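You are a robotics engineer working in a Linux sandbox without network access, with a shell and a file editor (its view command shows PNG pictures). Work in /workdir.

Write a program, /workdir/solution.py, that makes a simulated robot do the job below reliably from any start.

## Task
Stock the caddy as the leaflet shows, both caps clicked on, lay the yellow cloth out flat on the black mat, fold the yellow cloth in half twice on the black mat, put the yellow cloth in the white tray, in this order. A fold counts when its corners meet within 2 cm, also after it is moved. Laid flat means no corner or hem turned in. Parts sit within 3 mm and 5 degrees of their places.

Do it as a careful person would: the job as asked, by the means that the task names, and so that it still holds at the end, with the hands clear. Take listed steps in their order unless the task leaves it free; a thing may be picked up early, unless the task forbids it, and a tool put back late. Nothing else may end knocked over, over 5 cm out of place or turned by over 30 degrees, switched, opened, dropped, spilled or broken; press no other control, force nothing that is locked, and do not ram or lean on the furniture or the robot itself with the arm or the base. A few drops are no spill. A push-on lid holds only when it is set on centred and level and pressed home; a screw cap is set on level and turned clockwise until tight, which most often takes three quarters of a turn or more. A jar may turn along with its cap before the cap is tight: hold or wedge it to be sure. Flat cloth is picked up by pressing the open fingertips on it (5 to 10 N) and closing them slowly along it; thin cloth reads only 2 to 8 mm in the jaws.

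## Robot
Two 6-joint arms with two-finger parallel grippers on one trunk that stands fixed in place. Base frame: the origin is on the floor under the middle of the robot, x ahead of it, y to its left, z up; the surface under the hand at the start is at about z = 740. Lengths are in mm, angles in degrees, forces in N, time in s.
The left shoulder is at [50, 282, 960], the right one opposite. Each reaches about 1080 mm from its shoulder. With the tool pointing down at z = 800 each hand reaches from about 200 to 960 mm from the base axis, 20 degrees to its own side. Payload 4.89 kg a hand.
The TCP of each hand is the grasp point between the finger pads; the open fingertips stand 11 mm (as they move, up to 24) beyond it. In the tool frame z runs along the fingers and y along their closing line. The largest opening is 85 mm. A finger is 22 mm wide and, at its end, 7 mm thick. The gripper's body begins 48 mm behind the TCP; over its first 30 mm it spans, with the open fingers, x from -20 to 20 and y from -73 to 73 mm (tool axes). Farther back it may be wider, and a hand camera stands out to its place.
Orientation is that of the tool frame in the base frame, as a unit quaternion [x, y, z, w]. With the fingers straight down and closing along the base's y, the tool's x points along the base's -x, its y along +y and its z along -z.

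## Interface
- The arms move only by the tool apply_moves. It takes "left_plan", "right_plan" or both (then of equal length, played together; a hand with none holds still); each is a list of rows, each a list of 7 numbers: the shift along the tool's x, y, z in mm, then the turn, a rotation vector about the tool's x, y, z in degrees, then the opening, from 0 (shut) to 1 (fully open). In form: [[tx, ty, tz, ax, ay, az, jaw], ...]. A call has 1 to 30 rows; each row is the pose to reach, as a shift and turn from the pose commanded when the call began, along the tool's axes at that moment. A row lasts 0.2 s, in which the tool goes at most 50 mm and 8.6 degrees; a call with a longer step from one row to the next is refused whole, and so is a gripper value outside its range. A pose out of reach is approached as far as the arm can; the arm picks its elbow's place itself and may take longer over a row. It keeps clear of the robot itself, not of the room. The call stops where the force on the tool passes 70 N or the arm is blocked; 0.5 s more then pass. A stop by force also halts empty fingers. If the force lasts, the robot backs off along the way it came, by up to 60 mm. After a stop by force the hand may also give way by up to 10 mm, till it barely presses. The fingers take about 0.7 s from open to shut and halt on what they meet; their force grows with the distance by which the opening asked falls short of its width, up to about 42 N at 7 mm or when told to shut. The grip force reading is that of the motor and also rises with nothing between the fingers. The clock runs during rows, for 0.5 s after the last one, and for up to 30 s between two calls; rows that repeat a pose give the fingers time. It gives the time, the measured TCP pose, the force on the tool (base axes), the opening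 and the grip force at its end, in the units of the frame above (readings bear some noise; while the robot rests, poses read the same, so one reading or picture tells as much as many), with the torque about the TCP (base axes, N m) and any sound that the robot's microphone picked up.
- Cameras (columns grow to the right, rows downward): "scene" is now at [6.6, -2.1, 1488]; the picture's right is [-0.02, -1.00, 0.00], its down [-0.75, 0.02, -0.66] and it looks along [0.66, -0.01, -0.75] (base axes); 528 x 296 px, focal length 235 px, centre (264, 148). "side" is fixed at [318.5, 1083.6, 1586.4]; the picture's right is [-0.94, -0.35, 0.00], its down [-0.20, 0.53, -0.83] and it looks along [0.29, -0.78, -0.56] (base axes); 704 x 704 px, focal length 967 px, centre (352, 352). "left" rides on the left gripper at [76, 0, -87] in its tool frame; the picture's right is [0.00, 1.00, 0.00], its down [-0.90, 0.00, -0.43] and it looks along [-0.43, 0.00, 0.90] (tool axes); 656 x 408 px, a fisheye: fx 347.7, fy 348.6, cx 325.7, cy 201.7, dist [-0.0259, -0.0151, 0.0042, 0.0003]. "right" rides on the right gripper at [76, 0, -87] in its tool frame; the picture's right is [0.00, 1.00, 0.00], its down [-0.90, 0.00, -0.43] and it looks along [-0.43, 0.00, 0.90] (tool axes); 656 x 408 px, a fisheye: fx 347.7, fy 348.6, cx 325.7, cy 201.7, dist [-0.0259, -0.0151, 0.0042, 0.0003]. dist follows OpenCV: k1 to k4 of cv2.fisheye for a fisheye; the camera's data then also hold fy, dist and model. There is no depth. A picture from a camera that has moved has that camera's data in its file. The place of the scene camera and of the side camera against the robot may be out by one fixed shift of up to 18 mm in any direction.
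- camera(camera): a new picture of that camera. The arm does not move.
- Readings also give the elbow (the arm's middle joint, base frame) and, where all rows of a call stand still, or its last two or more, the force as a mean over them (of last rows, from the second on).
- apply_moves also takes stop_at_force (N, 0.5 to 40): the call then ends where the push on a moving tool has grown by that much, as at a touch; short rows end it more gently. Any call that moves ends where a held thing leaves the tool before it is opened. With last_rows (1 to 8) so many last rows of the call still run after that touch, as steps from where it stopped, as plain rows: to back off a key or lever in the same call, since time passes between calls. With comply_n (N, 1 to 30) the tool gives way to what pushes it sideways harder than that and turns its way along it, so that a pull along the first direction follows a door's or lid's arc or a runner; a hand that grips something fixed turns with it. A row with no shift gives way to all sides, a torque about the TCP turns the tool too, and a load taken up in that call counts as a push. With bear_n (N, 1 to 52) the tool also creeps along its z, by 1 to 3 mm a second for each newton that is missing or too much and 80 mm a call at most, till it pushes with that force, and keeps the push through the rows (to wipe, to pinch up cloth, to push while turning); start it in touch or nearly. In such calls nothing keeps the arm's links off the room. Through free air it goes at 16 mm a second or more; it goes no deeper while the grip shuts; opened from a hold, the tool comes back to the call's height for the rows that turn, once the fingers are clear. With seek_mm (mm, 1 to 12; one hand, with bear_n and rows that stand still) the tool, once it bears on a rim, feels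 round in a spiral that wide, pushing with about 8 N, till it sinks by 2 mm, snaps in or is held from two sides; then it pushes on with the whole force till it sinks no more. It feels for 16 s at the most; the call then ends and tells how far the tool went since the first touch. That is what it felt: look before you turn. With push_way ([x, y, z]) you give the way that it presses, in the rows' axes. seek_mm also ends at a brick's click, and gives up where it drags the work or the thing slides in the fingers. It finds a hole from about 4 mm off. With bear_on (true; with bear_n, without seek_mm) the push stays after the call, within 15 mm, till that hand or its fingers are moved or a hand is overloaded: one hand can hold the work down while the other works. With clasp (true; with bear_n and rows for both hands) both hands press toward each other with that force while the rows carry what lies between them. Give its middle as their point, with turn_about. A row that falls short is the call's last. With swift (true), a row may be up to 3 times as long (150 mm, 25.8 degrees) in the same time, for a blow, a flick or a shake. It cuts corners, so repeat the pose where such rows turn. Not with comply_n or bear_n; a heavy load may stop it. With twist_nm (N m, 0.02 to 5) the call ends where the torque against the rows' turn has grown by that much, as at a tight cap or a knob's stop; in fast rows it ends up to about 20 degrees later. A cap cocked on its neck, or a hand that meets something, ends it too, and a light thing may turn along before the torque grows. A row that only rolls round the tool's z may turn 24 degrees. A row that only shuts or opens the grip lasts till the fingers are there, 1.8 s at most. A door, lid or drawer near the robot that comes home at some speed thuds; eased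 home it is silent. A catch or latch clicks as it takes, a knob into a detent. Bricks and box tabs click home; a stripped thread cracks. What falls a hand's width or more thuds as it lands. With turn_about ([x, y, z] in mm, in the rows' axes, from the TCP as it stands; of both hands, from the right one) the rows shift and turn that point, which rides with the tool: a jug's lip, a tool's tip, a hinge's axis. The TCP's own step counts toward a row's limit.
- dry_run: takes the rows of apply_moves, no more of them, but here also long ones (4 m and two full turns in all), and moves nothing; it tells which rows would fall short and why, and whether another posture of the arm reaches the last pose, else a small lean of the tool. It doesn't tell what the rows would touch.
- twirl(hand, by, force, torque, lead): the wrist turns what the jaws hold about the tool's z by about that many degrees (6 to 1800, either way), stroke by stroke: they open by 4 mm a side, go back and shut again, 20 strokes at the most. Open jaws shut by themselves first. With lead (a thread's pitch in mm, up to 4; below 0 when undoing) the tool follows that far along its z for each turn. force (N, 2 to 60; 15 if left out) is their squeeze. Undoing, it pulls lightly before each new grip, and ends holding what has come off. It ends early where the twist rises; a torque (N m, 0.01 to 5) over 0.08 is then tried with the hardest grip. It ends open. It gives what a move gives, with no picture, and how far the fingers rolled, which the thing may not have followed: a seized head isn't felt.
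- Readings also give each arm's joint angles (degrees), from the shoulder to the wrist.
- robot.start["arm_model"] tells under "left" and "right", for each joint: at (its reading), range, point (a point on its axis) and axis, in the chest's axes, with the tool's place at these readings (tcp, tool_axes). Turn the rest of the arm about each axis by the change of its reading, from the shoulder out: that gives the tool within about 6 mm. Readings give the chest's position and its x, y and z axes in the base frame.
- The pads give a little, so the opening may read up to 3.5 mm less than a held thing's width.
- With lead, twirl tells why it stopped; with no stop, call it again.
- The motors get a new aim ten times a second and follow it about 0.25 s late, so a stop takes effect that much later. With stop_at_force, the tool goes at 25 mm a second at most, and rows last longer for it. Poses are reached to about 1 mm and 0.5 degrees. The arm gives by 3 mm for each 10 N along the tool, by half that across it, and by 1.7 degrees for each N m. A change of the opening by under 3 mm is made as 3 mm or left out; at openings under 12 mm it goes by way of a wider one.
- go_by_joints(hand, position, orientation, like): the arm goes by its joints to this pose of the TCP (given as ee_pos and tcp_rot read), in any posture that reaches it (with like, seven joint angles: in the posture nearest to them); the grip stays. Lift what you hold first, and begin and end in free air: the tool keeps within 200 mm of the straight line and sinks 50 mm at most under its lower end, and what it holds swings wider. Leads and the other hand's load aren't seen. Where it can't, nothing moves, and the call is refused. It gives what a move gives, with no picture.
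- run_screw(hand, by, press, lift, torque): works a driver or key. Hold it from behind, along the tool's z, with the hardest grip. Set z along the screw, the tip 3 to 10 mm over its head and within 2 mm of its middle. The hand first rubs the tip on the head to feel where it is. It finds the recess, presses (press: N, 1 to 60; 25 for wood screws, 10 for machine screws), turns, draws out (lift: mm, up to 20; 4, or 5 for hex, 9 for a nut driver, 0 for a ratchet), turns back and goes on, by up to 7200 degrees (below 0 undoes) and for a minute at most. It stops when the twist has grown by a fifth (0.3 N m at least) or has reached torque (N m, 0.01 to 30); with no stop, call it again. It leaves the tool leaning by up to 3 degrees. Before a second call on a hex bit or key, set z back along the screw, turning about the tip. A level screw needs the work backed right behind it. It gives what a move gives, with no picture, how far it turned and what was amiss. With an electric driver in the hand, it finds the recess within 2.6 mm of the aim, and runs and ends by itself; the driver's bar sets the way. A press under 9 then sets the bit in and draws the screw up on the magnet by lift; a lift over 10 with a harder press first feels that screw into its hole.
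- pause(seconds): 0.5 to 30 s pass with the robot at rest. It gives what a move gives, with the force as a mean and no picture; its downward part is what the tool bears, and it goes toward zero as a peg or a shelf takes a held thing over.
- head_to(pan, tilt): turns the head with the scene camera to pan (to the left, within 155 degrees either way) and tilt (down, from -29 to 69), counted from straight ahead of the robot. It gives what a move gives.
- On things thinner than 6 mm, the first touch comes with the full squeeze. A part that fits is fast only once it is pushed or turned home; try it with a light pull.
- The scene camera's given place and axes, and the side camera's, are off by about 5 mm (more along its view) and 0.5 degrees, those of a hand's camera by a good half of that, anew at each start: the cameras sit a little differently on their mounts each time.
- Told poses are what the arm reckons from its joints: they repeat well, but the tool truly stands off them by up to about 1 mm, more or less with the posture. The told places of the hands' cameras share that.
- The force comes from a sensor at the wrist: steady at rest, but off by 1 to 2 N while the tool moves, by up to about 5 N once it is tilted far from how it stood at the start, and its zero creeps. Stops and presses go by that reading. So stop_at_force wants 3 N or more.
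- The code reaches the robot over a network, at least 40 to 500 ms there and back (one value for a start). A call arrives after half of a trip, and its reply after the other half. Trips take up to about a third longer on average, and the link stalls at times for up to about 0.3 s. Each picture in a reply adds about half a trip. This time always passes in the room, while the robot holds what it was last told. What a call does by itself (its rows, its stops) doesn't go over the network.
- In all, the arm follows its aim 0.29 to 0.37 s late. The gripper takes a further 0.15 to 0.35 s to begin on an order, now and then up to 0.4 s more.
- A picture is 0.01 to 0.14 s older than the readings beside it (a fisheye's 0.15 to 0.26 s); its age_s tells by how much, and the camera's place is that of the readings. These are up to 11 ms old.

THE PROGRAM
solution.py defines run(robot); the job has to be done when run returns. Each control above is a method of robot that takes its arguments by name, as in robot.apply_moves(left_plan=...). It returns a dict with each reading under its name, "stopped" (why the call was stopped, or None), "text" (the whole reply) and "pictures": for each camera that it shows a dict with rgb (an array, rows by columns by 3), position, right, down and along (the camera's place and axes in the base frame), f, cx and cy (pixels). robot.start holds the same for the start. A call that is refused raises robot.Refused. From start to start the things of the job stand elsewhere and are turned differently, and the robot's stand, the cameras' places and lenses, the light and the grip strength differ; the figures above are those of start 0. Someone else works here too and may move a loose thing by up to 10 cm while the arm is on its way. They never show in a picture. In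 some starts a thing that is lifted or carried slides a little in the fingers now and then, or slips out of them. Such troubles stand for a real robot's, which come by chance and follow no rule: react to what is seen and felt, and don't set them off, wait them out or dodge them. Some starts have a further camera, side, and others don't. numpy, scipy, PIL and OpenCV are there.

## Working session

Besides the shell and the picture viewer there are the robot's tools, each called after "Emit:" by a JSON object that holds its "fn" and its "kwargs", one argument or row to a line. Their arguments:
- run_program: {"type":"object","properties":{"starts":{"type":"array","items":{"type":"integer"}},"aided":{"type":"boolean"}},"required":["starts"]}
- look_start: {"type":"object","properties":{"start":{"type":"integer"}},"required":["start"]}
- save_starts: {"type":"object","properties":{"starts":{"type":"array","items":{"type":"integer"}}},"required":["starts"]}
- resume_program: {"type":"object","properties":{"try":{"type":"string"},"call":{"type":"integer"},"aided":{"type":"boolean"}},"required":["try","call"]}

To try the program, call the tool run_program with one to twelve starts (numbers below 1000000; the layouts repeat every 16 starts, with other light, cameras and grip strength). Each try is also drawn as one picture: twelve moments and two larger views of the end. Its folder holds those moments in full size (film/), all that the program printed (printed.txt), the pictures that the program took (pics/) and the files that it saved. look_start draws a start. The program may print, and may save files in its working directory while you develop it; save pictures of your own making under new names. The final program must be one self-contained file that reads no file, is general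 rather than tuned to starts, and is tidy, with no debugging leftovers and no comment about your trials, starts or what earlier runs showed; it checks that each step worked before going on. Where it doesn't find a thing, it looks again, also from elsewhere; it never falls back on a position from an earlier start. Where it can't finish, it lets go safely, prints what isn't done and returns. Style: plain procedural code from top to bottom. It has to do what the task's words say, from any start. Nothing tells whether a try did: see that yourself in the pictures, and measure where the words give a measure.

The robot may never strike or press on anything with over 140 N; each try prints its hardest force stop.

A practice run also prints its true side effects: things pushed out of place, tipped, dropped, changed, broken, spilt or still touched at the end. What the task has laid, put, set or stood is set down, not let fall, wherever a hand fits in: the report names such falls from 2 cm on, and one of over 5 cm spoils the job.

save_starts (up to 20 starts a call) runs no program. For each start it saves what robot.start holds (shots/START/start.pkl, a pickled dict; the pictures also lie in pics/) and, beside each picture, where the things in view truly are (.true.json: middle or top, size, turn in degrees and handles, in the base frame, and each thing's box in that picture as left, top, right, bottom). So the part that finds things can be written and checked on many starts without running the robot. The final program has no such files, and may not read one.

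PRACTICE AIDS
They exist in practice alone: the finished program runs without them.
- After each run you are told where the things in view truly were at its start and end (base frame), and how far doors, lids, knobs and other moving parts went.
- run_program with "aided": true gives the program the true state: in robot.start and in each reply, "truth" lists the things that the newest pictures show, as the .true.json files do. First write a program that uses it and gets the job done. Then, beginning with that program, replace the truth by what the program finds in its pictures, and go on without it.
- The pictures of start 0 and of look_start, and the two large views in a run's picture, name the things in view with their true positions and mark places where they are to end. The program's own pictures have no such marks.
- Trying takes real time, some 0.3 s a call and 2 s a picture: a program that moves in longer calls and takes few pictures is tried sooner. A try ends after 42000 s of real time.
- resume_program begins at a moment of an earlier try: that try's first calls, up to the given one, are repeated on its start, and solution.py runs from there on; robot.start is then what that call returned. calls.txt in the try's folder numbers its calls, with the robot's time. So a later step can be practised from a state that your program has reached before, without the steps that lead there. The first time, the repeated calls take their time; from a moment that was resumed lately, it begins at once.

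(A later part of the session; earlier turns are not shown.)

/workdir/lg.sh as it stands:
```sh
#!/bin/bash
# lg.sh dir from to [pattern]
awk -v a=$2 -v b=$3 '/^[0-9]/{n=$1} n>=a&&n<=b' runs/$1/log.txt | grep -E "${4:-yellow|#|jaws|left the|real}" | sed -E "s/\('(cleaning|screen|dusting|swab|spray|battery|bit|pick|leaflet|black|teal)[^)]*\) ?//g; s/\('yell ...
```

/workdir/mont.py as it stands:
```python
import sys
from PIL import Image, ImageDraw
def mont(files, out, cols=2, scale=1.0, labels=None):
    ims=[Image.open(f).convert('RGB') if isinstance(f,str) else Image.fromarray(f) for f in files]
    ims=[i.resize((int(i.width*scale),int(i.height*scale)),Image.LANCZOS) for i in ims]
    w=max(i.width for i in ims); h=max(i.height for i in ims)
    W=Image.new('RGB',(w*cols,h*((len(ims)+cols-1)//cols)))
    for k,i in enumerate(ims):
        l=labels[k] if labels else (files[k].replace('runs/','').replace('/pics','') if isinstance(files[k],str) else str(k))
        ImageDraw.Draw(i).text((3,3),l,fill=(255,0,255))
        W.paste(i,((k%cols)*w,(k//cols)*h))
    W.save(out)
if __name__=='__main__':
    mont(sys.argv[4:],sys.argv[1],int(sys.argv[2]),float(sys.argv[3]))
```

Emit:
{"fn": "run_program", "kwargs": {
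  "starts": [136,137,138,139,140,141,142,143,144,145,149,150],
  "aided": true
}}

```text
start 136: the program ran to its end; ended at 846 s after 454 calls; force stops 0; side effects: none; picture: runs/026_start136/film.png
truly, at the start (base frame, mm): cleaning caddy middle [664.0, 370.0, 758.0], turned -174.0 degrees; screen spray middle [504.0, 373.0, 792.0], turned -68.0 degrees; dusting brush middle [439.0, 490.0, 787.0], turned -144.0 degrees; swab tube middle [437.0, 438.0, 773.0], turned 3.0 degrees; spray cap middle [390.0, 396.0, 754.0], turned 176.0 degrees; swab tube top middle [689.0, 496.0, 750.0], turned -33.0 degrees; yellow cloth middle [835.0, -195.0, 763.0], its own corners [[826.0, -211.0, 741.0], [935.0, -186.0, 741.0], [865.0, -206.0, 800.0], [724.0, -208.0, 741.0]], 22% lying open; black mat top [595.0, 105.0, 742.0], turned -84.0 degrees; white tray top [563.0, -265.0, 744.0], turned -84.0 degrees; white tray middle [563.0, -265.0, 752.0], turned -84.0 degrees; bit packet middle [650.0, -437.0, 748.0], turned 2.0 degrees; battery packet middle [531.0, -449.0, 748.0], turned 9.0 degrees; pick tin middle [745.0, -428.0, 748.0], turned -84.0 degrees; leaflet middle [951.0, 165.0, 873.0], turned -83.0 degrees
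truly, at the end (base frame, mm): cleaning caddy middle [664.0, 370.0, 758.0], turned -174.0 degrees; screen spray middle [504.0, 373.0, 792.0], turned -68.0 degrees; dusting brush middle [439.0, 490.0, 787.0], turned -144.0 degrees; swab tube middle [437.0, 438.0, 773.0], turned 3.0 degrees; spray cap middle [390.0, 396.0, 754.0], turned 176.0 degrees; swab tube top middle [689.0, 496.0, 750.0], turned -33.0 degrees; yellow cloth middle [441.0, 47.0, 750.0], its own corners [[537.0, 89.0, 745.0], [405.0, 205.0, 743.0], [588.0, 36.0, 743.0], [415.0, -119.0, 772.0]], 49% lying open; black mat top [595.0, 105.0, 742.0], turned -84.0 degrees; white tray top [563.0, -265.0, 744.0], turned -84.0 degrees; white tray middle [563.0, -265.0, 752.0], turned -84.0 degrees; leaflet middle [951.0, 165.0, 873.0], turned -83.0 degrees
truly, parts that move: teal kit box right front ear turns from 90 (shut) to 0 (open) degrees: -0 at the start, -0 to -0 on the way, -0 at the end; teal kit box inner wall turns from 90 (shut) to 0 (open) degrees: -0 at the start, -0 to -0 on the way, -0 at the end; teal kit box wall top turns from 90 (shut) to 0 (open) degrees: -0 at the start, -0 to -0 on the way, -0 at the end; teal kit box front wall turns from 90 (shut) to 0 (open) degrees: -0 at the start, -0 to -0 on the way, -0 at the end
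Not done: the cloth could not be laid out flat

start 137: the program ran to its end; ended at 852 s after 430 calls; force stops 1, the hardest at 82 N; side effects: none; picture: runs/026_start137/film.png
truly, at the start (base frame, mm): cleaning caddy middle [606.0, 279.0, 756.0], turned -42.0 degrees; screen spray middle [373.0, 344.0, 792.0], turned 1.0 degrees; dusting brush middle [487.0, 252.0, 787.0], turned 44.0 degrees; swab tube middle [698.0, 179.0, 773.0], turned 6.0 degrees; spray cap middle [400.0, 204.0, 754.0], turned -92.0 degrees; swab tube top middle [405.0, 256.0, 750.0], turned -113.0 degrees; yellow cloth middle [755.0, -367.0, 760.0], its own corners [[737.0, -380.0, 741.0], [836.0, -323.0, 742.0], [739.0, -434.0, 755.0], [671.0, -440.0, 743.0]], 19% lying open; black mat top [556.0, -87.0, 742.0], turned -88.0 degrees; white tray top [498.0, -454.0, 744.0], turned -88.0 degrees; white tray middle [498.0, -454.0, 752.0], turned -88.0 degrees; bit packet middle [573.0, -631.0, 748.0], turned -2.0 degrees; pick tin middle [668.0, -628.0, 748.0], turned -88.0 degrees; battery packet middle [453.0, -635.0, 748.0], turned 5.0 degrees; leaflet middle [917.0, -17.0, 873.0], turned -88.0 degrees
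truly, at the end (base frame, mm): cleaning caddy middle [606.0, 279.0, 756.0], turned -42.0 degrees; screen spray middle [373.0, 344.0, 792.0], turned 1.0 degrees; dusting brush middle [487.0, 252.0, 787.0], turned 44.0 degrees; swab tube middle [698.0, 179.0, 773.0], turned 6.0 degrees; spray cap middle [400.0, 204.0, 754.0], turned -92.0 degrees; swab tube top middle [405.0, 256.0, 750.0], turned -113.0 degrees; yellow cloth middle [548.0, -143.0, 745.0], its own corners [[415.0, 5.0, 747.0], [411.0, -268.0, 743.0], [691.0, -293.0, 743.0], [674.0, -27.0, 743.0]], 93% lying open; black mat top [556.0, -87.0, 742.0], turned -88.0 degrees; white tray top [498.0, -454.0, 744.0], turned -88.0 degrees
truly, parts that move: teal kit box inner wall turns from 90 (shut) to 0 (open) degrees: -0 at the start, -0 to -0 on the way, -0 at the end; teal kit box wall top turns from 90 (shut) to 0 (open) degrees: -0 at the start, -0 to -0 on the way, -0 at the end; teal kit box left front ear turns from 90 (shut) to 0 (open) degrees: -0 at the start, -0 to -0 on the way, -0 at the end
Not done: the cloth could not be laid out flat

start 138: the program ran to its end; ended at 874 s after 451 calls; force stops 0; side effects: polish cloth is still touched; picture: runs/026_start138/film.png
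truly, at the start (base frame, mm): cleaning caddy middle [627.0, 406.0, 756.0], turned -164.0 degrees; screen spray middle [761.0, 353.0, 792.0], turned 1.0 degrees; dusting brush middle [484.0, 330.0, 787.0], turned -70.0 degrees; swab tube middle [700.0, 296.0, 773.0], turned 176.0 degrees; spray cap middle [567.0, 301.0, 754.0], turned 152.0 degrees; swab tube top middle [476.0, 413.0, 750.0], turned 157.0 degrees; yellow cloth middle [932.0, -305.0, 765.0], its own corners [[919.0, -321.0, 742.0], [1030.0, -302.0, 742.0], [907.0, -366.0, 741.0], [839.0, -339.0, 741.0]], 19% lying open; black mat top [652.0, 14.0, 742.0], turned -88.0 degrees; white tray top [597.0, -354.0, 744.0], turned -88.0 degrees; white tray middle [597.0, -354.0, 752.0], turned -88.0 degrees; bit packet middle [675.0, -531.0, 748.0], turned -2.0 degrees; pick tin middle [770.0, -527.0, 748.0], turned -88.0 degrees; battery packet middle [555.0, -536.0, 748.0], turned 5.0 degrees; leaflet middle [1001.0, 31.0, 873.0], turned -86.0 degrees
truly, at the end (base frame, mm): cleaning caddy middle [627.0, 406.0, 756.0], turned -164.0 degrees; screen spray middle [761.0, 353.0, 792.0], turned 1.0 degrees; dusting brush middle [484.0, 330.0, 787.0], turned -70.0 degrees; swab tube middle [700.0, 296.0, 773.0], turned 176.0 degrees; spray cap middle [567.0, 301.0, 754.0], turned 152.0 degrees; swab tube top middle [476.0, 413.0, 750.0], turned 157.0 degrees; yellow cloth middle [654.0, -81.0, 745.0], its own corners [[538.0, 69.0, 752.0], [541.0, -170.0, 745.0], [768.0, -208.0, 742.0], [776.0, 34.0, 758.0]], 89% lying open; black mat top [652.0, 14.0, 742.0], turned -88.0 degrees; white tray top [597.0, -354.0, 744.0], turned -88.0 degrees; white tray middle [597.0, -354.0, 752.0], turned -88.0 degrees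; pick tin middle [770.0, -527.0, 748.0], turned -88.0 degrees; leaflet middle [1001.0, 31.0, 873.0], turned -86.0 degrees; bit packet middle [675.0, -531.0, 748.0], turned -2.0 degrees; battery packet middle [555.0, -536.0, 748.0], turned 5.0 degrees
truly, parts that move: teal kit box right front ear turns from 90 (shut) to 0 (open) degrees: -0 at the start, -0 to -0 on the way, -0 at the end; teal kit box inner wall turns from 90 (shut) to 0 (open) degrees: -0 at the start, -0 to -0 on the way, -0 at the end; teal kit box wall top turns from 90 (shut) to 0 (open) degrees: -0 at the start, -0 to -0 on the way, -0 at the end; teal kit box left front ear turns from 90 (shut) to 0 (open) degrees: -0 at the start, -0 to -0 on the way, -0 at the end
Not done: time

start 139: the program ran to its end; ended at 913 s after 392 calls; force stops 0; side effects: none; picture: runs/026_start139/film.png
truly, at the start (base frame, mm): cleaning caddy middle [624.0, 347.0, 758.0], turned -39.0 degrees; screen spray middle [757.0, 410.0, 792.0], turned 102.0 degrees; dusting brush middle [837.0, 482.0, 787.0], turned 87.0 degrees; swab tube middle [496.0, 387.0, 773.0], turned -35.0 degrees; spray cap middle [579.0, 457.0, 754.0], turned 111.0 degrees; swab tube top middle [524.0, 451.0, 750.0], turned 31.0 degrees; yellow cloth middle [916.0, -341.0, 761.0], its own corners [[905.0, -341.0, 741.0], [1033.0, -357.0, 742.0], [865.0, -395.0, 768.0], [814.0, -316.0, 741.0]], 22% lying open; black mat top [692.0, 84.0, 742.0], turned -90.0 degrees; white tray top [624.0, -281.0, 744.0], turned -90.0 degrees; white tray middle [624.0, -281.0, 752.0], turned -90.0 degrees; battery packet middle [575.0, -462.0, 748.0], turned 3.0 degrees; bit packet middle [695.0, -461.0, 748.0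], turned -4.0 degrees; pick tin middle [790.0, -460.0, 748.0], turned -90.0 degrees
truly, at the end (base frame, mm): cleaning caddy middle [624.0, 347.0, 758.0], turned -39.0 degrees; screen spray middle [757.0, 410.0, 792.0], turned 102.0 degrees; dusting brush middle [837.0, 482.0, 787.0], turned 87.0 degrees; swab tube middle [496.0, 387.0, 773.0], turned -35.0 degrees; spray cap middle [579.0, 457.0, 754.0], turned 111.0 degrees; swab tube top middle [524.0, 451.0, 750.0], turned 31.0 degrees; yellow cloth middle [568.0, -43.0, 749.0], its own corners [[445.0, -138.0, 693.0], [605.0, -25.0, 745.0], [714.0, 85.0, 753.0], [588.0, -35.0, 745.0]], 37% lying open; black mat top [692.0, 84.0, 742.0], turned -90.0 degrees; white tray top [624.0, -281.0, 744.0], turned -90.0 degrees; white tray middle [624.0, -281.0, 752.0], turned -90.0 degrees; battery packet middle [575.0, -462.0, 748.0], turned 3.0 degrees
truly, parts that move: teal kit box right front ear turns from 90 (shut) to 0 (open) degrees: -0 at the start, -0 to -0 on the way, -0 at the end; teal kit box inner wall turns from 90 (shut) to 0 (open) degrees: -0 at the start, -0 to -0 on the way, -0 at the end; teal kit box wall top turns from 90 (shut) to 0 (open) degrees: -0 at the start, -0 to -0 on the way, -0 at the end; teal kit box front wall turns from 90 (shut) to 0 (open) degrees: -0 at the start, -0 to -0 on the way, -0 at the end; teal kit box left front ear turns from 90 (shut) to 0 (open) degrees: -0 at the start, -0 to -0 on the way, -0 at the end
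Not done: the cloth could not be laid out flat

start 140: the program ran to its end; ended at 816 s after 349 calls; force stops 0; side effects: polish cloth is still touched; picture: runs/026_start140/film.png
truly, at the start (base frame, mm): cleaning caddy middle [772.0, 423.0, 756.0], turned -150.0 degrees; screen spray middle [655.0, 368.0, 792.0], turned -106.0 degrees; dusting brush middle [443.0, 408.0, 787.0], turned 29.0 degrees; swab tube middle [428.0, 331.0, 773.0], turned -173.0 degrees; spray cap middle [544.0, 409.0, 754.0], turned -91.0 degrees; swab tube top middle [552.0, 459.0, 750.0], turned 160.0 degrees; yellow cloth middle [827.0, -258.0, 762.0], its own corners [[810.0, -275.0, 741.0], [918.0, -250.0, 742.0], [744.0, -300.0, 756.0], [725.0, -297.0, 741.0]], 17% lying open; black mat top [621.0, 53.0, 742.0], turned -87.0 degrees; white tray top [568.0, -315.0, 744.0], turned -87.0 degrees; white tray middle [568.0, -315.0, 752.0], turned -87.0 degrees; bit packet middle [647.0, -491.0, 748.0], turned -1.0 degrees; leaflet middle [972.0, 48.0, 873.0], turned -88.0 degrees
truly, at the end (base frame, mm): cleaning caddy middle [772.0, 423.0, 756.0], turned -150.0 degrees; screen spray middle [655.0, 368.0, 792.0], turned -106.0 degrees; dusting brush middle [443.0, 408.0, 787.0], turned 29.0 degrees; swab tube middle [428.0, 331.0, 773.0], turned -173.0 degrees; spray cap middle [544.0, 409.0, 754.0], turned -91.0 degrees; swab tube top middle [552.0, 459.0, 750.0], turned 160.0 degrees; yellow cloth middle [603.0, -44.0, 746.0], its own corners [[464.0, 109.0, 746.0], [470.0, -146.0, 761.0], [710.0, -175.0, 744.0], [713.0, 47.0, 770.0]], 89% lying open; black mat top [621.0, 53.0, 742.0], turned -87.0 degrees; white tray top [568.0, -315.0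, 744.0], turned -87.0 degrees; white tray middle [568.0, -315.0, 752.0], turned -87.0 degrees; pick tin middle [742.0, -487.0, 748.0], turned -87.0 degrees; bit packet middle [647.0, -491.0, 748.0], turned -1.0 degrees; leaflet middle [972.0, 48.0, 873.0], turned -88.0 degrees; battery packet middle [527.0, -497.0, 748.0], turned 6.0 degrees
truly, parts that move: teal kit box right front ear turns from 90 (shut) to 0 (open) degrees: -0 at the start, -0 to -0 on the way, -0 at the end; teal kit box inner wall turns from 90 (shut) to 0 (open) degrees: -0 at the start, -0 to -0 on the way, -0 at the end; teal kit box wall top turns from 90 (shut) to 0 (open) degrees: -0 at the start, -0 to -0 on the way, -0 at the end; teal kit box front wall turns from 90 (shut) to 0 (open) degrees: -0 at the start, -0 to -0 on the way, -0 at the end; teal kit box left front ear turns from 90 (shut) to 0 (open) degrees: -0 at the start, -0 to -0 on the way, -0 at the end
Not done: time

start 141: the program ran to its end; ended at 672 s after 351 calls; force stops 0; side effects: polish tray was pushed out of place; picture: runs/026_start141/film.png
truly, at the start (base frame, mm): cleaning caddy middle [632.0, 345.0, 756.0], turned -159.0 degrees; screen spray middle [446.0, 381.0, 792.0], turned 48.0 degrees; dusting brush middle [457.0, 293.0, 787.0], turned -67.0 degrees; swab tube middle [377.0, 400.0, 773.0], turned -48.0 degrees; spray cap middle [508.0, 278.0, 754.0], turned -163.0 degrees; swab tube top middle [502.0, 353.0, 750.0], turned 119.0 degrees; yellow cloth middle [763.0, -336.0, 758.0], its own corners [[743.0, -331.0, 741.0], [867.0, -298.0, 742.0], [777.0, -389.0, 743.0], [666.0, -419.0, 741.0]], 25% lying open; black mat top [602.0, -15.0, 742.0], turned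 -90.0 degrees; white tray top [530.0, -380.0, 744.0], turned -90.0 degrees; white tray middle [530.0, -380.0, 752.0], turned -90.0 degrees; pick tin middle [693.0, -561.0, 748.0], turned -90.0 degrees; bit packet middle [598.0, -560.0, 748.0], turned -4.0 degrees; battery packet middle [478.0, -559.0, 748.0], turned 3.0 degrees
truly, at the end (base frame, mm): cleaning caddy middle [632.0, 345.0, 756.0], turned -159.0 degrees; screen spray middle [446.0, 381.0, 792.0], turned 48.0 degrees; dusting brush middle [457.0, 293.0, 787.0], turned -67.0 degrees; swab tube middle [377.0, 400.0, 773.0], turned -48.0 degrees; spray cap middle [508.0, 278.0, 754.0], turned -163.0 degrees; swab tube top middle [502.0, 353.0, 750.0], turned 119.0 degrees; yellow cloth middle [637.0, -77.0, 744.0], its own corners [[493.0, 64.0, 756.0], [777.0, 65.0, 747.0], [785.0, -220.0, 749.0], [509.0, -218.0, 763.0]], 97% lying open; black mat top [602.0, -15.0, 742.0], turned -90.0 degrees; white tray top [585.0, -408.0, 744.0], turned -93.0 degrees; leaflet middle [961.0, -45.0, 873.0], turned -91.0 degrees; white tray middle [585.0, -408.0, 752.0], turned -93.0 degrees; pick tin middle [693.0, -561.0, 748.0], turned -90.0 degrees; bit packet middle [598.0, -560.0, 748.0], turned -4.0 degrees
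truly, parts that move: teal kit box inner wall turns from 90 (shut) to 0 (open) degrees: -0 at the start, -0 to -0 on the way, -0 at the end; teal kit box right front ear turns from 90 (shut) to 0 (open) degrees: -0 at the start, -0 to -0 on the way, -0 at the end; teal kit box wall top turns from 90 (shut) to 0 (open) degrees: -0 at the start, -0 to -0 on the way, -0 at the end; teal kit box left front ear turns from 90 (shut) to 0 (open) degrees: -0 at the start, -0 to -0 on the way, -0 at the end
Not done: the cloth could not be laid out flat

start 142: the program ran to its end; ended at 914 s after 444 calls; force stops 0; side effects: polish cloth is still touched; picture: runs/026_start142/film.png
truly, at the start (base frame, mm): cleaning caddy middle [775.0, 217.0, 757.0], turned 93.0 degrees; screen spray middle [610.0, 330.0, 792.0], turned 144.0 degrees; dusting brush middle [677.0, 277.0, 787.0], turned -35.0 degrees; swab tube middle [703.0, 333.0, 773.0], turned -41.0 degrees; spray cap middle [567.0, 251.0, 754.0], turned 165.0 degrees; swab tube top middle [557.0, 370.0, 750.0], turned 129.0 degrees; yellow cloth middle [826.0, -423.0, 762.0], its own corners [[796.0, -441.0, 744.0], [894.0, -421.0, 742.0], [773.0, -426.0, 756.0], [731.0, -475.0, 741.0]], 23% lying open; black mat top [674.0, -55.0, 742.0], turned -97.0 degrees; white tray top [562.0, -410.0, 744.0], turned -97.0 degrees; white tray middle [562.0, -410.0, 752.0], turned -97.0 degrees; battery packet middle [491.0, -583.0, 748.0], turned -4.0 degrees; bit packet middle [610.0, -597.0, 748.0], turned -11.0 degrees
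truly, at the end (base frame, mm): cleaning caddy middle [775.0, 217.0, 757.0], turned 93.0 degrees; screen spray middle [610.0, 330.0, 792.0], turned 144.0 degrees; dusting brush middle [677.0, 277.0, 787.0], turned -35.0 degrees; swab tube middle [703.0, 333.0, 773.0], turned -41.0 degrees; spray cap middle [567.0, 251.0, 754.0], turned 165.0 degrees; swab tube top middle [557.0, 370.0, 750.0], turned 129.0 degrees; yellow cloth middle [840.0, -1.0, 947.0], its own corners [[840.0, -28.0, 1112.0], [886.0, -1.0, 870.0], [773.0, 40.0, 775.0], [900.0, 6.0, 900.0]], 9% lying open; black mat top [674.0, -55.0, 742.0], turned -97.0 degrees; white tray top [562.0, -410.0, 744.0], turned -97.0 degrees; leaflet middle [1032.0, -14.0, 873.0], turned -98.0 degrees
truly, parts that move: teal kit box inner wall turns from 90 (shut) to 0 (open) degrees: -0 at the start, -0 to -0 on the way, -0 at the end; teal kit box right front ear turns from 90 (shut) to 0 (open) degrees: -0 at the start, -0 to -0 on the way, -0 at the end; teal kit box wall top turns from 90 (shut) to 0 (open) degrees: -0 at the start, -0 to -0 on the way, -0 at the end; teal kit box left front ear turns from 90 (shut) to 0 (open) degrees: -0 at the start, -0 to -0 on the way, -0 at the end
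Not done: time

start 143: the program ran to its end; ended at 828 s after 377 calls; force stops 0; side effects: none; picture: runs/026_start143/film.png
truly, at the start (base frame, mm): cleaning caddy middle [550.0, 444.0, 756.0], turned -81.0 degrees; screen spray middle [352.0, 342.0, 792.0], turned -21.0 degrees; dusting brush middle [625.0, 437.0, 787.0], turned -32.0 degrees; swab tube middle [418.0, 347.0, 773.0], turned 76.0 degrees; spray cap middle [478.0, 422.0, 754.0], turned 66.0 degrees; swab tube top middle [388.0, 451.0, 750.0], turned -26.0 degrees; yellow cloth middle [877.0, -245.0, 762.0], its own corners [[864.0, -262.0, 742.0], [975.0, -243.0, 742.0], [850.0, -294.0, 756.0], [776.0, -287.0, 741.0]], 19% lying open; black mat top [599.0, 79.0, 742.0], turned -84.0 degrees; white tray top [567.0, -291.0, 744.0], turned -84.0 degrees; white tray middle [567.0, -291.0, 752.0], turned -84.0 degrees; battery packet middle [535.0, -475.0, 748.0], turned 9.0 degrees; bit packet middle [655.0, -463.0, 748.0], turned 2.0 degrees; leaflet middle [942.0, 180.0, 873.0], turned -82.0 degrees
truly, at the end (base frame, mm): cleaning caddy middle [550.0, 444.0, 756.0], turned -81.0 degrees; screen spray middle [352.0, 342.0, 792.0], turned -21.0 degrees; dusting brush middle [625.0, 437.0, 787.0], turned -32.0 degrees; swab tube middle [418.0, 347.0, 773.0], turned 76.0 degrees; spray cap middle [478.0, 422.0, 754.0], turned 66.0 degrees; swab tube top middle [388.0, 451.0, 750.0], turned -26.0 degrees; yellow cloth middle [547.0, -223.0, 758.0], its own corners [[484.0, -176.0, 743.0], [533.0, -79.0, 743.0], [478.0, -273.0, 747.0], [488.0, -263.0, 753.0]], 30% lying open; black mat top [599.0, 79.0, 742.0], turned -84.0 degrees; white tray top [565.0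, -289.0, 744.0], turned -84.0 degrees; white tray middle [565.0, -289.0, 752.0], turned -84.0 degrees; bit packet middle [655.0, -463.0, 748.0], turned 2.0 degrees; battery packet middle [535.0, -475.0, 748.0], turned 9.0 degrees; pick tin middle [749.0, -453.0, 748.0], turned -84.0 degrees; teal kit box inner wall middle [642.0, -589.0, 741.0], turned to -0.0 degrees (shut 90.0, open 0.0); teal kit box wall top middle [645.0, -617.0, 741.0], turned to -0.0 degrees (shut 90.0, open 0.0); teal kit box front wall middle [648.0, -647.0, 741.0], turned to -0.0 degrees (shut 90.0, open 0.0)
truly, parts that move: teal kit box right front ear turns from 90 (shut) to 0 (open) degrees: -0 at the start, -0 to -0 on the way, -0 at the end; teal kit box inner wall turns from 90 (shut) to 0 (open) degrees: -0 at the start, -0 to -0 on the way, -0 at the end; teal kit box wall top turns from 90 (shut) to 0 (open) degrees: -0 at the start, -0 to -0 on the way, -0 at the end; teal kit box front wall turns from 90 (shut) to 0 (open) degrees: -0 at the start, -0 to -0 on the way, -0 at the end; teal kit box left front ear turns from 90 (shut) to 0 (open) degrees: -0 at the start, -0 to -0 on the way, -0 at the end

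start 144: the program ran to its end; ended at 970 s after 466 calls; force stops 0; side effects: polish cloth is still touched; picture: runs/026_start144/film.png
truly, at the start (base frame, mm): cleaning caddy middle [785.0, 333.0, 756.0], turned 168.0 degrees; screen spray middle [548.0, 345.0, 792.0], turned -125.0 degrees; dusting brush middle [615.0, 270.0, 787.0], turned -102.0 degrees; swab tube middle [493.0, 355.0, 773.0], turned 165.0 degrees; spray cap middle [620.0, 320.0, 754.0], turned 44.0 degrees; swab tube top middle [571.0, 399.0, 750.0], turned -161.0 degrees; yellow cloth middle [924.0, -416.0, 759.0], its own corners [[915.0, -433.0, 741.0], [1016.0, -378.0, 741.0], [949.0, -462.0, 773.0], [812.0, -466.0, 741.0]], 23% lying open; black mat top [683.0, -21.0, 742.0], turned -91.0 degrees; white tray top [604.0, -384.0, 744.0], turned -91.0 degrees; white tray middle [604.0, -384.0, 752.0], turned -91.0 degrees; bit packet middle [669.0, -566.0, 748.0], turned -5.0 degrees; battery packet middle [549.0, -563.0, 748.0], turned 2.0 degrees; pick tin middle [764.0, -568.0, 748.0], turned -91.0 degrees; teal kit box inner wall middle [641.0, -689.0, 741.0], turned to -0.0 degrees (shut 90.0, open 0.0); teal kit box wall top middle [641.0, -718.0, 741.0], turned to -0.0 degrees (shut 90.0, open 0.0)
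truly, at the end (base frame, mm): cleaning caddy middle [785.0, 333.0, 756.0], turned 168.0 degrees; screen spray middle [548.0, 345.0, 792.0], turned -125.0 degrees; dusting brush middle [615.0, 270.0, 787.0], turned -102.0 degrees; swab tube middle [493.0, 355.0, 773.0], turned 165.0 degrees; spray cap middle [620.0, 320.0, 754.0], turned 44.0 degrees; swab tube top middle [571.0, 399.0, 750.0], turned -161.0 degrees; yellow cloth middle [501.0, -64.0, 771.0], its own corners [[489.0, -187.0, 768.0], [596.0, -86.0, 758.0], [507.0, 87.0, 822.0], [483.0, -11.0, 783.0]], 27% lying open; black mat top [683.0, -21.0, 742.0], turned -91.0 degrees; white tray top [604.0, -384.0, 744.0], turned -91.0 degrees; white tray middle [604.0, -384.0, 752.0], turned -91.0 degrees; battery packet middle [549.0, -563.0, 748.0], turned 2.0 degrees; bit packet middle [669.0, -566.0, 748.0], turned -5.0 degrees
truly, parts that move: teal kit box inner wall turns from 90 (shut) to 0 (open) degrees: -0 at the start, -0 to -0 on the way, -0 at the end; teal kit box wall top turns from 90 (shut) to 0 (open) degrees: -0 at the start, -0 to -0 on the way, -0 at the end; teal kit box right front ear turns from 90 (shut) to 0 (open) degrees: -0 at the start, -0 to -0 on the way, -0 at the end; teal kit box left front ear turns from 90 (shut) to 0 (open) degrees: -0 at the start, -0 to -0 on the way, -0 at the end
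Not done: time

start 145: the program ran to its end; ended at 836 s after 421 calls; force stops 0; side effects: none; picture: runs/026_start145/film.png
truly, at the start (base frame, mm): cleaning caddy middle [785.0, 301.0, 756.0], turned 97.0 degrees; screen spray middle [609.0, 378.0, 792.0], turned -163.0 degrees; dusting brush middle [498.0, 273.0, 787.0], turned -13.0 degrees; swab tube middle [697.0, 299.0, 773.0], turned -139.0 degrees; spray cap middle [516.0, 366.0, 754.0], turned -176.0 degrees; swab tube top middle [608.0, 277.0, 750.0], turned -98.0 degrees; yellow cloth middle [972.0, -387.0, 757.0], its own corners [[955.0, -403.0, 741.0], [1066.0, -358.0, 741.0], [1033.0, -310.0, 741.0], [826.0, -426.0, 741.0]], 32% lying open; black mat top [704.0, -37.0, 742.0], turned -88.0 degrees; white tray top [649.0, -404.0, 744.0], turned -88.0 degrees; white tray middle [649.0, -404.0, 752.0], turned -88.0 degrees; battery packet middle [606.0, -586.0, 748.0], turned 5.0 degrees; bit packet middle [726.0, -581.0, 748.0], turned -2.0 degrees
truly, at the end (base frame, mm): cleaning caddy middle [785.0, 301.0, 756.0], turned 97.0 degrees; screen spray middle [609.0, 378.0, 792.0], turned -163.0 degrees; dusting brush middle [498.0, 273.0, 787.0], turned -13.0 degrees; swab tube middle [697.0, 299.0, 773.0], turned -139.0 degrees; spray cap middle [516.0, 366.0, 754.0], turned -176.0 degrees; swab tube top middle [608.0, 277.0, 750.0], turned -98.0 degrees; yellow cloth middle [602.0, -177.0, 746.0], its own corners [[787.0, -168.0, 745.0], [589.0, -81.0, 743.0], [425.0, -272.0, 709.0], [591.0, -99.0, 757.0]], 50% lying open; black mat top [704.0, -37.0, 742.0], turned -88.0 degrees; white tray top [649.0, -404.0, 744.0], turned -88.0 degrees; white tray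 middle [649.0, -404.0, 752.0], turned -88.0 degrees; battery packet middle [606.0, -586.0, 748.0], turned 5.0 degrees
truly, parts that move: teal kit box right front ear turns from 90 (shut) to 0 (open) degrees: -0 at the start, -0 to -0 on the way, -0 at the end; teal kit box inner wall turns from 90 (shut) to 0 (open) degrees: -0 at the start, -0 to -0 on the way, -0 at the end; teal kit box left front ear turns from 90 (shut) to 0 (open) degrees: -0 at the start, -0 to -0 on the way, -0 at the end; teal kit box wall top turns from 90 (shut) to 0 (open) degrees: -0 at the start, -0 to -0 on the way, -0 at the end
Not done: the cloth could not be laid out flat

start 149: the program ran to its end; ended at 367 s after 181 calls; force stops 0; side effects: none; picture: runs/026_start149/film.png
truly, at the start (base frame, mm): cleaning caddy middle [638.0, 447.0, 756.0], turned -91.0 degrees; screen spray middle [776.0, 437.0, 792.0], turned -93.0 degrees; dusting brush middle [450.0, 435.0, 787.0], turned 81.0 degrees; swab tube middle [708.0, 440.0, 773.0], turned 35.0 degrees; spray cap middle [514.0, 379.0, 754.0], turned -151.0 degrees; swab tube top middle [737.0, 530.0, 750.0], turned 170.0 degrees; yellow cloth middle [933.0, -240.0, 761.0], its own corners [[910.0, -261.0, 741.0], [1008.0, -211.0, 742.0], [933.0, -291.0, 778.0], [852.0, -307.0, 741.0]], 20% lying open; black mat top [654.0, 117.0, 742.0], turned -87.0 degrees; white tray top [606.0, -252.0, 744.0], turned -87.0 degrees; white tray middle [606.0, -252.0, 752.0], turned -87.0 degrees; bit packet middle [687.0, -427.0, 748.0], turned -1.0 degrees; pick tin middle [782.0, -421.0, 748.0], turned -87.0 degrees; battery packet middle [567.0, -434.0, 748.0], turned 6.0 degrees
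truly, at the end (base frame, mm): cleaning caddy middle [638.0, 447.0, 756.0], turned -91.0 degrees; screen spray middle [776.0, 437.0, 792.0], turned -93.0 degrees; dusting brush middle [450.0, 435.0, 787.0], turned 81.0 degrees; swab tube middle [708.0, 440.0, 773.0], turned 35.0 degrees; spray cap middle [514.0, 379.0, 754.0], turned -151.0 degrees; swab tube top middle [737.0, 530.0, 750.0], turned 170.0 degrees; yellow cloth middle [611.0, -262.0, 760.0], its own corners [[591.0, -225.0, 745.0], [646.0, -155.0, 747.0], [547.0, -212.0, 745.0], [566.0, -266.0, 745.0]], 25% lying open; black mat top [654.0, 117.0, 742.0], turned -87.0 degrees; white tray top [606.0, -252.0, 744.0], turned -87.0 degrees; white tray middle [606.0, -252.0, 752.0], turned -87.0 degrees; bit packet middle [687.0, -427.0, 748.0], turned -1.0 degrees; battery packet middle [567.0, -434.0, 748.0], turned 6.0 degrees; pick tin middle [782.0, -421.0, 748.0], turned -87.0 degrees; teal kit box inner wall middle [670.0, -552.0, 741.0], turned to -0.0 degrees (shut 90.0, open 0.0); teal kit box wall top middle [671.0, -581.0, 741.0], turned to -0.0 degrees (shut 90.0, open 0.0); teal kit box front wall middle [673.0, -610.0, 741.0], turned to -0.0 degrees (shut 90.0, open 0.0)
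truly, parts that move: teal kit box right front ear turns from 90 (shut) to 0 (open) degrees: -0 at the start, -0 to -0 on the way, -0 at the end; teal kit box inner wall turns from 90 (shut) to 0 (open) degrees: -0 at the start, -0 to -0 on the way, -0 at the end; teal kit box wall top turns from 90 (shut) to 0 (open) degrees: -0 at the start, -0 to -0 on the way, -0 at the end; teal kit box front wall turns from 90 (shut) to 0 (open) degrees: -0 at the start, -0 to -0 on the way, -0 at the end; teal kit box left front ear turns from 90 (shut) to 0 (open) degrees: -0 at the start, -0 to -0 on the way, -0 at the end

start 150: the program ran to its end; ended at 825 s after 396 calls; force stops 0; side effects: none; picture: runs/026_start150/film.png
truly, at the start (base frame, mm): cleaning caddy middle [575.0, 273.0, 758.0], turned 92.0 degrees; screen spray middle [444.0, 349.0, 792.0], turned -5.0 degrees; dusting brush middle [384.0, 336.0, 787.0], turned -24.0 degrees; swab tube middle [483.0, 403.0, 773.0], turned 154.0 degrees; spray cap middle [559.0, 406.0, 754.0], turned 136.0 degrees; swab tube top middle [789.0, 355.0, 750.0], turned 104.0 degrees; yellow cloth middle [755.0, -411.0, 769.0], its own corners [[743.0, -405.0, 741.0], [828.0, -366.0, 744.0], [693.0, -391.0, 748.0], [647.0, -396.0, 742.0]], 20% lying open; black mat top [558.0, -3.0, 742.0], turned -97.0 degrees; white tray top [445.0, -357.0, 744.0], turned -97.0 degrees; pick tin middle [587.0, -555.0, 748.0], turned -97.0 degrees; bit packet middle [493.0, -544.0, 748.0], turned -11.0 degrees; white tray middle [445.0, -357.0, 752.0], turned -97.0 degrees; leaflet middle [912.0, -9.0, 873.0], turned -99.0 degrees; battery packet middle [374.0, -529.0, 748.0], turned -4.0 degrees
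truly, at the end (base frame, mm): cleaning caddy middle [575.0, 273.0, 758.0], turned 92.0 degrees; screen spray middle [444.0, 349.0, 792.0], turned -5.0 degrees; dusting brush middle [384.0, 336.0, 787.0], turned -24.0 degrees; swab tube middle [483.0, 403.0, 773.0], turned 154.0 degrees; spray cap middle [559.0, 406.0, 754.0], turned 136.0 degrees; swab tube top middle [789.0, 355.0, 750.0], turned 104.0 degrees; yellow cloth middle [560.0, -75.0, 744.0], its own corners [[679.0, -237.0, 744.0], [707.0, 49.0, 764.0], [505.0, 68.0, 759.0], [429.0, -171.0, 770.0]], 87% lying open; black mat top [558.0, -3.0, 742.0], turned -97.0 degrees; white tray top [445.0, -357.0, 744.0], turned -97.0 degrees; leaflet middle [912.0, -9.0, 873.0], turned -99.0 degrees; white tray middle [445.0, -357.0, 752.0], turned -97.0 degrees; pick tin middle [587.0, -555.0, 748.0], turned -97.0 degrees; bit packet middle [493.0, -544.0, 748.0], turned -11.0 degrees
truly, parts that move: teal kit box inner wall turns from 90 (shut) to 0 (open) degrees: -0 at the start, -0 to -0 on the way, -0 at the end; teal kit box wall top turns from 90 (shut) to 0 (open) degrees: -0 at the start, -0 to -0 on the way, -0 at the end; teal kit box front wall turns from 90 (shut) to 0 (open) degrees: -0 at the start, -0 to -0 on the way, -0 at the end; teal kit box left front ear turns from 90 (shut) to 0 (open) degrees: -0 at the start, -0 to -0 on the way, -0 at the end
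Not done: the cloth could not be laid out flat
```

```bash
cd /workdir && cat > summ.py <<'E'
import sys,re,glob
for d in sorted(glob.glob('runs/%s_*'%sys.argv[1])):
    out=[]
    for l in open(d+'/log.txt'):
        if l.startswith('  # V'): print(d[5:], re.sub(r"[' ]","",l[6:]).strip()); continue
        m=re.match(r'(\d+) (\S+)',l)
        if m:
            n,who=m.groups(); who=who.split('/')[0]
            if 'approached' in l: out.append('SHORT:%s@%s'%(who,n))
            elif 'left the tool' in l: out.append('LEFT@%s'%n)
            elif 'passed' in l or 'block' in l: out.append('STOP:%s@%s'%(who,n))
            if 'pinch/jaws' in l: out.append('p'+''.join(a+b for a,b in re.findall(r' ([lr]) \[.*?w([\d.]+)',l)))
        elif '# outline' in l: out.append('|')
        elif '# TRUE' in l: out.append('%s:%d'%(n,100*float(l.split(']] ')[1].split()[0])))
        elif '# AFTER' in l: out.append(l.split()[2])
    print('  ',' '.join(out))
E
python3 summ.py 026 | cut -c1-620
```

```text
026_start136 {in:16,bite:24,away:1,off:[(0,-4),(45,-4),(55,30)],o1:26,o2:60,at2:0.45,hang:0}
   | 26:22 pr3.6 38:35 pl1.9 56:56 pr1.6 | 78:70 pr3.6 90:35 pl1.9 108:45 pr2.9 | 130:79 pl0.0r1.6 | 147:81 pl0.0r1.9 | 164:82 pl0.0r1.9 | 181:83 pl0.0r1.9 | 198:83 pr2.9 210:42 pl3.1 228:44 pr0.0 | 245:53 pl0.0r1.6 | 262:53 pl0.0r1.6 | 279:54 pl0.0r1.6 | 296:54 pl0.0r1.6 | 313:54 pr2.4 326:61 pl3.1 343:52 pr1.2 | 365:47 pr2.9 377:35 pl2.4 394:49 pr0.0 | 411:53 pr3.1 424:38 pl5.5 441:46 pr0.0 LEFT@448
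026_start137 {in:16,bite:34,away:0,off:[(0,60)],o1:34,o2:44,at2:0.45,hang:1}
   | 26:19 pr6.6 39:26 pl0.0 | 56:33 pr2.4 STOP:pinch@63 69:48 pl4.5 86:47 pr1.8 | 104:26 pr2.8 117:39 pl1.8 LEFT@128 | 137:34 pr7.7 149:33 pl2.1 166:49 pr2.1 | 188:99 pl2.4r3.8 | 211:100 pl2.8r2.4 | 234:98 pl2.1r2.4 | 257:97 pl1.8r5.6 | 280:97 pr2.8 292:44 pl3.1 309:46 pr0.0 | 326:53 pl2.4r2.4 | 350:81 pl2.4r3.8 | 373:96 pl8.4r6.3 | 396:97 pl2.4r2.4 | 419:97 pr0.0
026_start138 {in:16,bite:34,away:0,off:[(0,-4),(45,-4),(55,30)],o1:26,o2:44,at2:0.45,hang:0}
   | 26:19 pr5.3 38:24 pl2.4 56:56 pr2.4 | 78:94 pl2.4r2.4 | 101:98 pl1.5r2.0 | 124:99 pl2.0r2.0 | 147:97 pl2.0r2.0 | 170:97 pr0.0 | 185:96 pr2.4 197:54 pl2.4 214:45 pr0.0 | 231:52 pr3.2 243:39 pl2.7 261:27 | 274:28 pr4.1 287:48 pl4.8 305:38 pr2.4 | 327:91 pr2.4 340:31 pl1.5 357:48 pr4.8 | 379:48 pr2.4 391:30 pl5.3 408:49 pr2.0 | 430:92 pr0.0 | 445:91 pr6.8
026_start139 {in:16,bite:24,away:0,off:[(0,60)],o1:34,o2:60,at2:0.33,hang:0}
   | 24:22 pr3.2 36:40 pl0.0 | 53:42 pr3.6 65:32 pl1.5 SHORT:take_trailing_corner@82 83:60 pr0.0 | 100:63 pl0.0r1.5 | 121:64 pr3.2 133:37 pl2.4 SHORT:take_trailing_corner@149 150:43 pr0.0 LEFT@157 | 167:46 pl0.8r1.5 LEFT@181 | 192:90 SHORT:pinch@193 | 200:90 SHORT:pinch@201 | 208:90 SHORT:pinch@209 | 216:90 pr2.8 229:40 pl0.0 | 246:40 pr2.4 258:44 pl2.0 SHORT:take_trailing_corner@274 275:46 pr2.8 | 297:97 pl0.0r7.1 LEFT@305 | 314:98 pr5.2 326:44 pl0.0 | 343:45 pl4.3r2.0 | 367:62 pr2.0 379:35 pl0.0
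026_start140 {in:44,bite:34,away:1,off:[(0,60)],o1:34,o2:60,at2:0.33,hang:0}
   | 26:17 pr4.4 38:32 pl6.5 56:43 pr0.0 | 73:44 pr3.1 85:49 pl2.1 102:28 | 115:30 pr3.1 127:38 pl2.3 145:45 pr0.0 | 162:47 pr8.3 174:45 pl2.3 192:33 pr2.9 | 214:78 pl0.8r2.1 | 238:80 pl2.3r3.1 | 262:79 pr3.9 275:40 pl0.0 | 292:41 pr4.4 304:36 pl3.6 321:44 pr3.1 | 343:93 pr2.3
026_start141 {in:44,bite:24,away:0,off:[(0,-4),(45,-4),(55,30)],o1:34,o2:60,at2:0.45,hang:0}
   | 24:25 pr0.0 | 39:24 pr0.0 | 54:22 pr1.9 66:37 pl0.0 | 89:39 pr2.8 102:44 pl0.0 | 119:45 pl4.3r3.1 | 142:83 pl1.9r0.0 | 159:80 pl1.9r1.6 | 182:86 pl2.8r0.0 | 199:84 pr1.9 212:43 pl0.0 | 235:46 pr5.6 248:41 pl3.7 265:47 pr2.5 | 287:98 pl0.0r2.5 | 304:97 pl0.0r1.6 | 321:97 pl0.0r1.9 | 338:97 pl0.0r1.6
026_start142 {in:16,bite:34,away:0,off:[(0,-4),(45,-4),(55,30)],o1:26,o2:44,at2:0.33,hang:1}
   | 24:23 pr4.0 SHORT:take_trailing_corner@35 36:43 pl0.0 | 57:43 pr2.8 SHORT:take_trailing_corner@68 69:33 pl0.0 | 92:35 pr2.4 SHORT:take_trailing_corner@103 104:40 pl0.0 | 125:44 pr2.4 SHORT:take_trailing_corner@136 137:45 pl0.0 | 158:46 pr2.8 SHORT:take_trailing_corner@169 170:33 pl3.2 187:38 pr2.0 | 209:94 pl2.4r6.8 | 232:97 pl2.8r2.4 | 255:98 pl2.8r3.2 | 278:96 pl2.8r2.8 | 301:95 pr2.0 SHORT:take_trailing_corner@312 313:41 pl1.2 LEFT@324 | 333:19 pr8.0 SHORT:take_trailing_corner@344 345:36 pl5.2 362:34 pr3.6 | 384:46 pr7.2 SHORT:take_trailing_corner@395 396:31 pl4.8 413:48 pr2.8 | 435:54 pr5.6
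026_start143 {in:16,bite:24,away:1,off:[(0,60)],o1:34,o2:44,at2:0.33,hang:0}
   | 26:19 pr4.8 38:22 pl3.3 56:60 pr0.0 LEFT@63 | 73:61 pl1.9r0.0 LEFT@81 | 90:62 pl2.2r0.0 | 107:62 pl2.2r0.7 LEFT@118 | 127:38 pr3.0 140:39 pl0.0 LEFT@147 | 157:42 pr4.1 169:41 pl2.2 | 189:49 pl1.5r2.2 | 213:98 pl0.0r0.0 LEFT@221 | 230:98 pl0.0r2.2 LEFT@238 | 247:99 pl0.0r5.2 | 264:98 pr2.2 LEFT@271 | 279:97 pl3.0r1.5 | 302:99 pl3.3r1.9 SHORT:draw_off@320 SHORT:rise@321 SHORT:rise@324 | 328:51 fold_once pr2.2 | 352:26 fold_again pr6.3 | 375:30 put_away
026_start144 {in:44,bite:24,away:0,off:[(0,60)],o1:26,o2:60,at2:0.33,hang:0}
   | 26:23 pr2.9 38:40 pl1.3 | 61:41 pr0.0 LEFT@68 | 82:42 pr4.5 94:28 pl4.0 112:28 | 125:28 pr1.6 137:53 pl1.9 155:50 pr2.4 | 176:49 pr3.2 188:34 pl0.0 | 205:35 pr6.7 217:39 pl3.2 234:38 pr2.4 | 256:80 pl1.9r3.5 | 280:95 pl1.6r6.7 | 303:95 pl1.6r1.6 | 326:96 pl3.2r1.6 | 349:94 pr4.5 361:41 pl0.0 | 384:40 pr2.9 396:33 pl0.0 | 419:36 pr0.0 LEFT@426 | 440:37 pr4.5 452:36 pl4.0
026_start145 {in:44,bite:34,away:0,off:[(0,-4),(45,-4),(55,30)],o1:34,o2:60,at2:0.45,hang:1}
   | 26:32 pr2.5 SHORT:take_trailing_corner@37 38:66 pl2.5 55:37 pr0.0 LEFT@62 | 72:46 pl2.5r2.9 | 95:97 pl2.5r2.5 | 118:97 pl2.5r2.9 | 141:94 pl2.9r2.5 | 164:89 pr4.0 SHORT:take_trailing_corner@175 176:41 pl7.9 193:46 pr2.5 | 215:96 pr6.5 SHORT:take_trailing_corner@226 227:48 pl3.6 244:47 pr7.9 LEFT@251 | 266:95 pl4.0r4.3 | 289:96 pl2.2r2.5 | 313:97 pl1.4r2.5 | 337:98 pl7.9r3.6 | 360:96 pr2.2 LEFT@369 | 375:28 pr3.6 SHORT:take_trailing_corner@386 387:44 SHORT:pinch@388 | 403:46 pr4.3 SHORT:take_trailing_corner@414 415:48 SHORT:pinch@416
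026_start149 {in:16,bite:24,away:1,off:[(0,-4),(45,-4),(55,30)],o1:26,o2:44,at2:0.45,hang:1}
   | 26:20 pr3.2 39:34 pl2.4 SHORT:take_trailing_corner@56 57:55 pr1.2 | 74:65 pl0.0r2.0 | 91:67 pl0.8r2.0 | 114:98 pl4.8r1.6 LEFT@122 | 131:93 fold_once pr8.4 | 155:28 fold_again pr7.6 | 179:25 put_away
026_start150 {in:44,bite:24,away:1,off:[(0,-4),(45,-4),(55,30)],o1:26,o2:44,at2:0.33,hang:1}
   | 24:20 pr3.9 36:36 pl3.7 53:50 pr0.0 | 70:54 pl2.3r0.0 | 87:55 pl1.6r0.0 | 104:55 pl1.6r0.0 | 121:55 pl1.6r0.0 | 138:56 pr4.4 150:38 pl2.3 167:38 pr0.0 LEFT@174 | 184:41 pr2.8 197:48 pl2.1 214:42 pr1.2 | 236:82 pl0.0r0.0 | 253:81 pl0.0r0.7 | 270:81 pl6.9r1.6 | 293:95 pl2.3r1.6 | 316:95 pr2.3 328:46 pl2.1 345:50 pr2.1 | 366:85 pl2.1r0.0 LEFT@374 | 383:85 pl1.6r0.0 LEFT@391
```

```bash
cd /workdir && cat > om.py <<'E'
import sys,glob,cv2,numpy as np
from mont import mont
run,cols,sc=sys.argv[1],int(sys.argv[2]),float(sys.argv[3]); ims=[];lab=[]
for a in sys.argv[4:]:
    s,ns=a.split(':')
    for n in ns.split(','):
        im=cv2.imread('runs/%s_start%s/o%03d.png'%(run,s,int(n)))[45:-45,45:-45,::-1]; ims.append(np.uint8(np.clip(im*(215/np.percentile(im[...,0],90)),0,255))); lab.append(s+':'+n)
mont(ims,'v/a.png',cols,sc,lab)
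E
python3 om.py 026 5 .75 137:188,211,234,257,280 138:78,101,124,147,170 145:266,289,313,337,360 143:213,230,279,302 149:114 && echo ok
```

```text
ok
```

```bash
cd /workdir && ./lg.sh 026_start141 288 298 . | cut -c1-140; ./lg.sh 026_start137 39 48 . | cut -c1-140
```

```text
288 pinch/go_through 12 t563 2s l [753,26,889] F[0,0,0] w24.5 g0 r [754,-179,890] F[0,0,0] w23.6 g0  
289 pinch/go_through 3 t565 1s l [754,27,811] F[0,0,0] w24.5 g0 r [755,-179,810] F[0,0,0] w23.6 g0  
290 pinch/go_through 9 t567 2s l [753,27,770] F[0,0,0] w24.5 g0  
291 pinch/go_through 8 t570 2s r [754,-179,771] F[0,0,1] w23.6 g0  
292 CAM left lay_by_hem/pinch
  # still there 1.00 105
293 lay_by_hem/pinch 8 t572 4s l [753,26,767] F[-2,0,6] w24.8 g1 r [754,-179,767] F[0,0,5] w23.6 g0  
294 pinch/jaws 1 t574 5s l [753,26,767] F[0,0,5] w0.0 g29 r [754,-180,769] F[-2,-3,9] w2.5 g36  
295 pinch/go_through 3 t575 5s l [753,27,776] F[0,0,0] w0.0 g29 r [754,-179,777] F[0,0,1] w1.6 g36  
296 CAM left lay_by_hem/pinch [[478,69,756],[764,66,747],[752,-217,743],[487,-216,763]],0.96,763.0)
297 CAM right lay_by_hem/pinch
298 leave_cloth/jaws 1 t577 3s l [753,26,776] F[0,0,0] w50.5 g0 r [754,-179,777] F[0,0,1] w50.5 g0  
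39 CAM left open_out/take_trailing_corner [[481,-140,743],[433,-244,743],[322,-262,773],[355,-306,770]],0.26,818.0)
  # TRUE [[481,-140,743],[433,-244,743],[322,-262,773],[355,-306,770]] 0.26 818.00 gaps [55,103,115,116,203,210]
40 pinch/go_through 5 t86 10s l [474,-159,891] F[0,0,1] w33.6 g0  
41 pinch/go_through 3 t88 13s l [474,-158,810] F[0,0,0] w33.6 g0  
42 pinch/go_through 8 t90 16s l [475,-159,770] F[0,0,1] w33.6 g0  
43 CAM left take_trailing_corner/pinch [[481,-140,743],[433,-244,743],[321,-262,772],[355,-306,770]],0.26,818.0)
  # still there 1.00 123
44 take_trailing_corner/pinch 8 t93 24s l [475,-159,767] F[-1,1,5] w33.6 g0  
45 pinch/jaws 1 t95 15s l [475,-159,767] F[-1,0,5] w0.0 g27  
46 pinch/go_through 3 t96 12s l [475,-159,777] F[0,0,0] w0.0 g27  
47 CAM left take_trailing_corner/pinch [[481,-140,743],[433,-244,743],[321,-262,772],[356,-302,768]],0.26,818.0)
48 leave_cloth/go_through 2 t98 7s r [308,-298,813] F[0,0,0] w4.9 g33  
```

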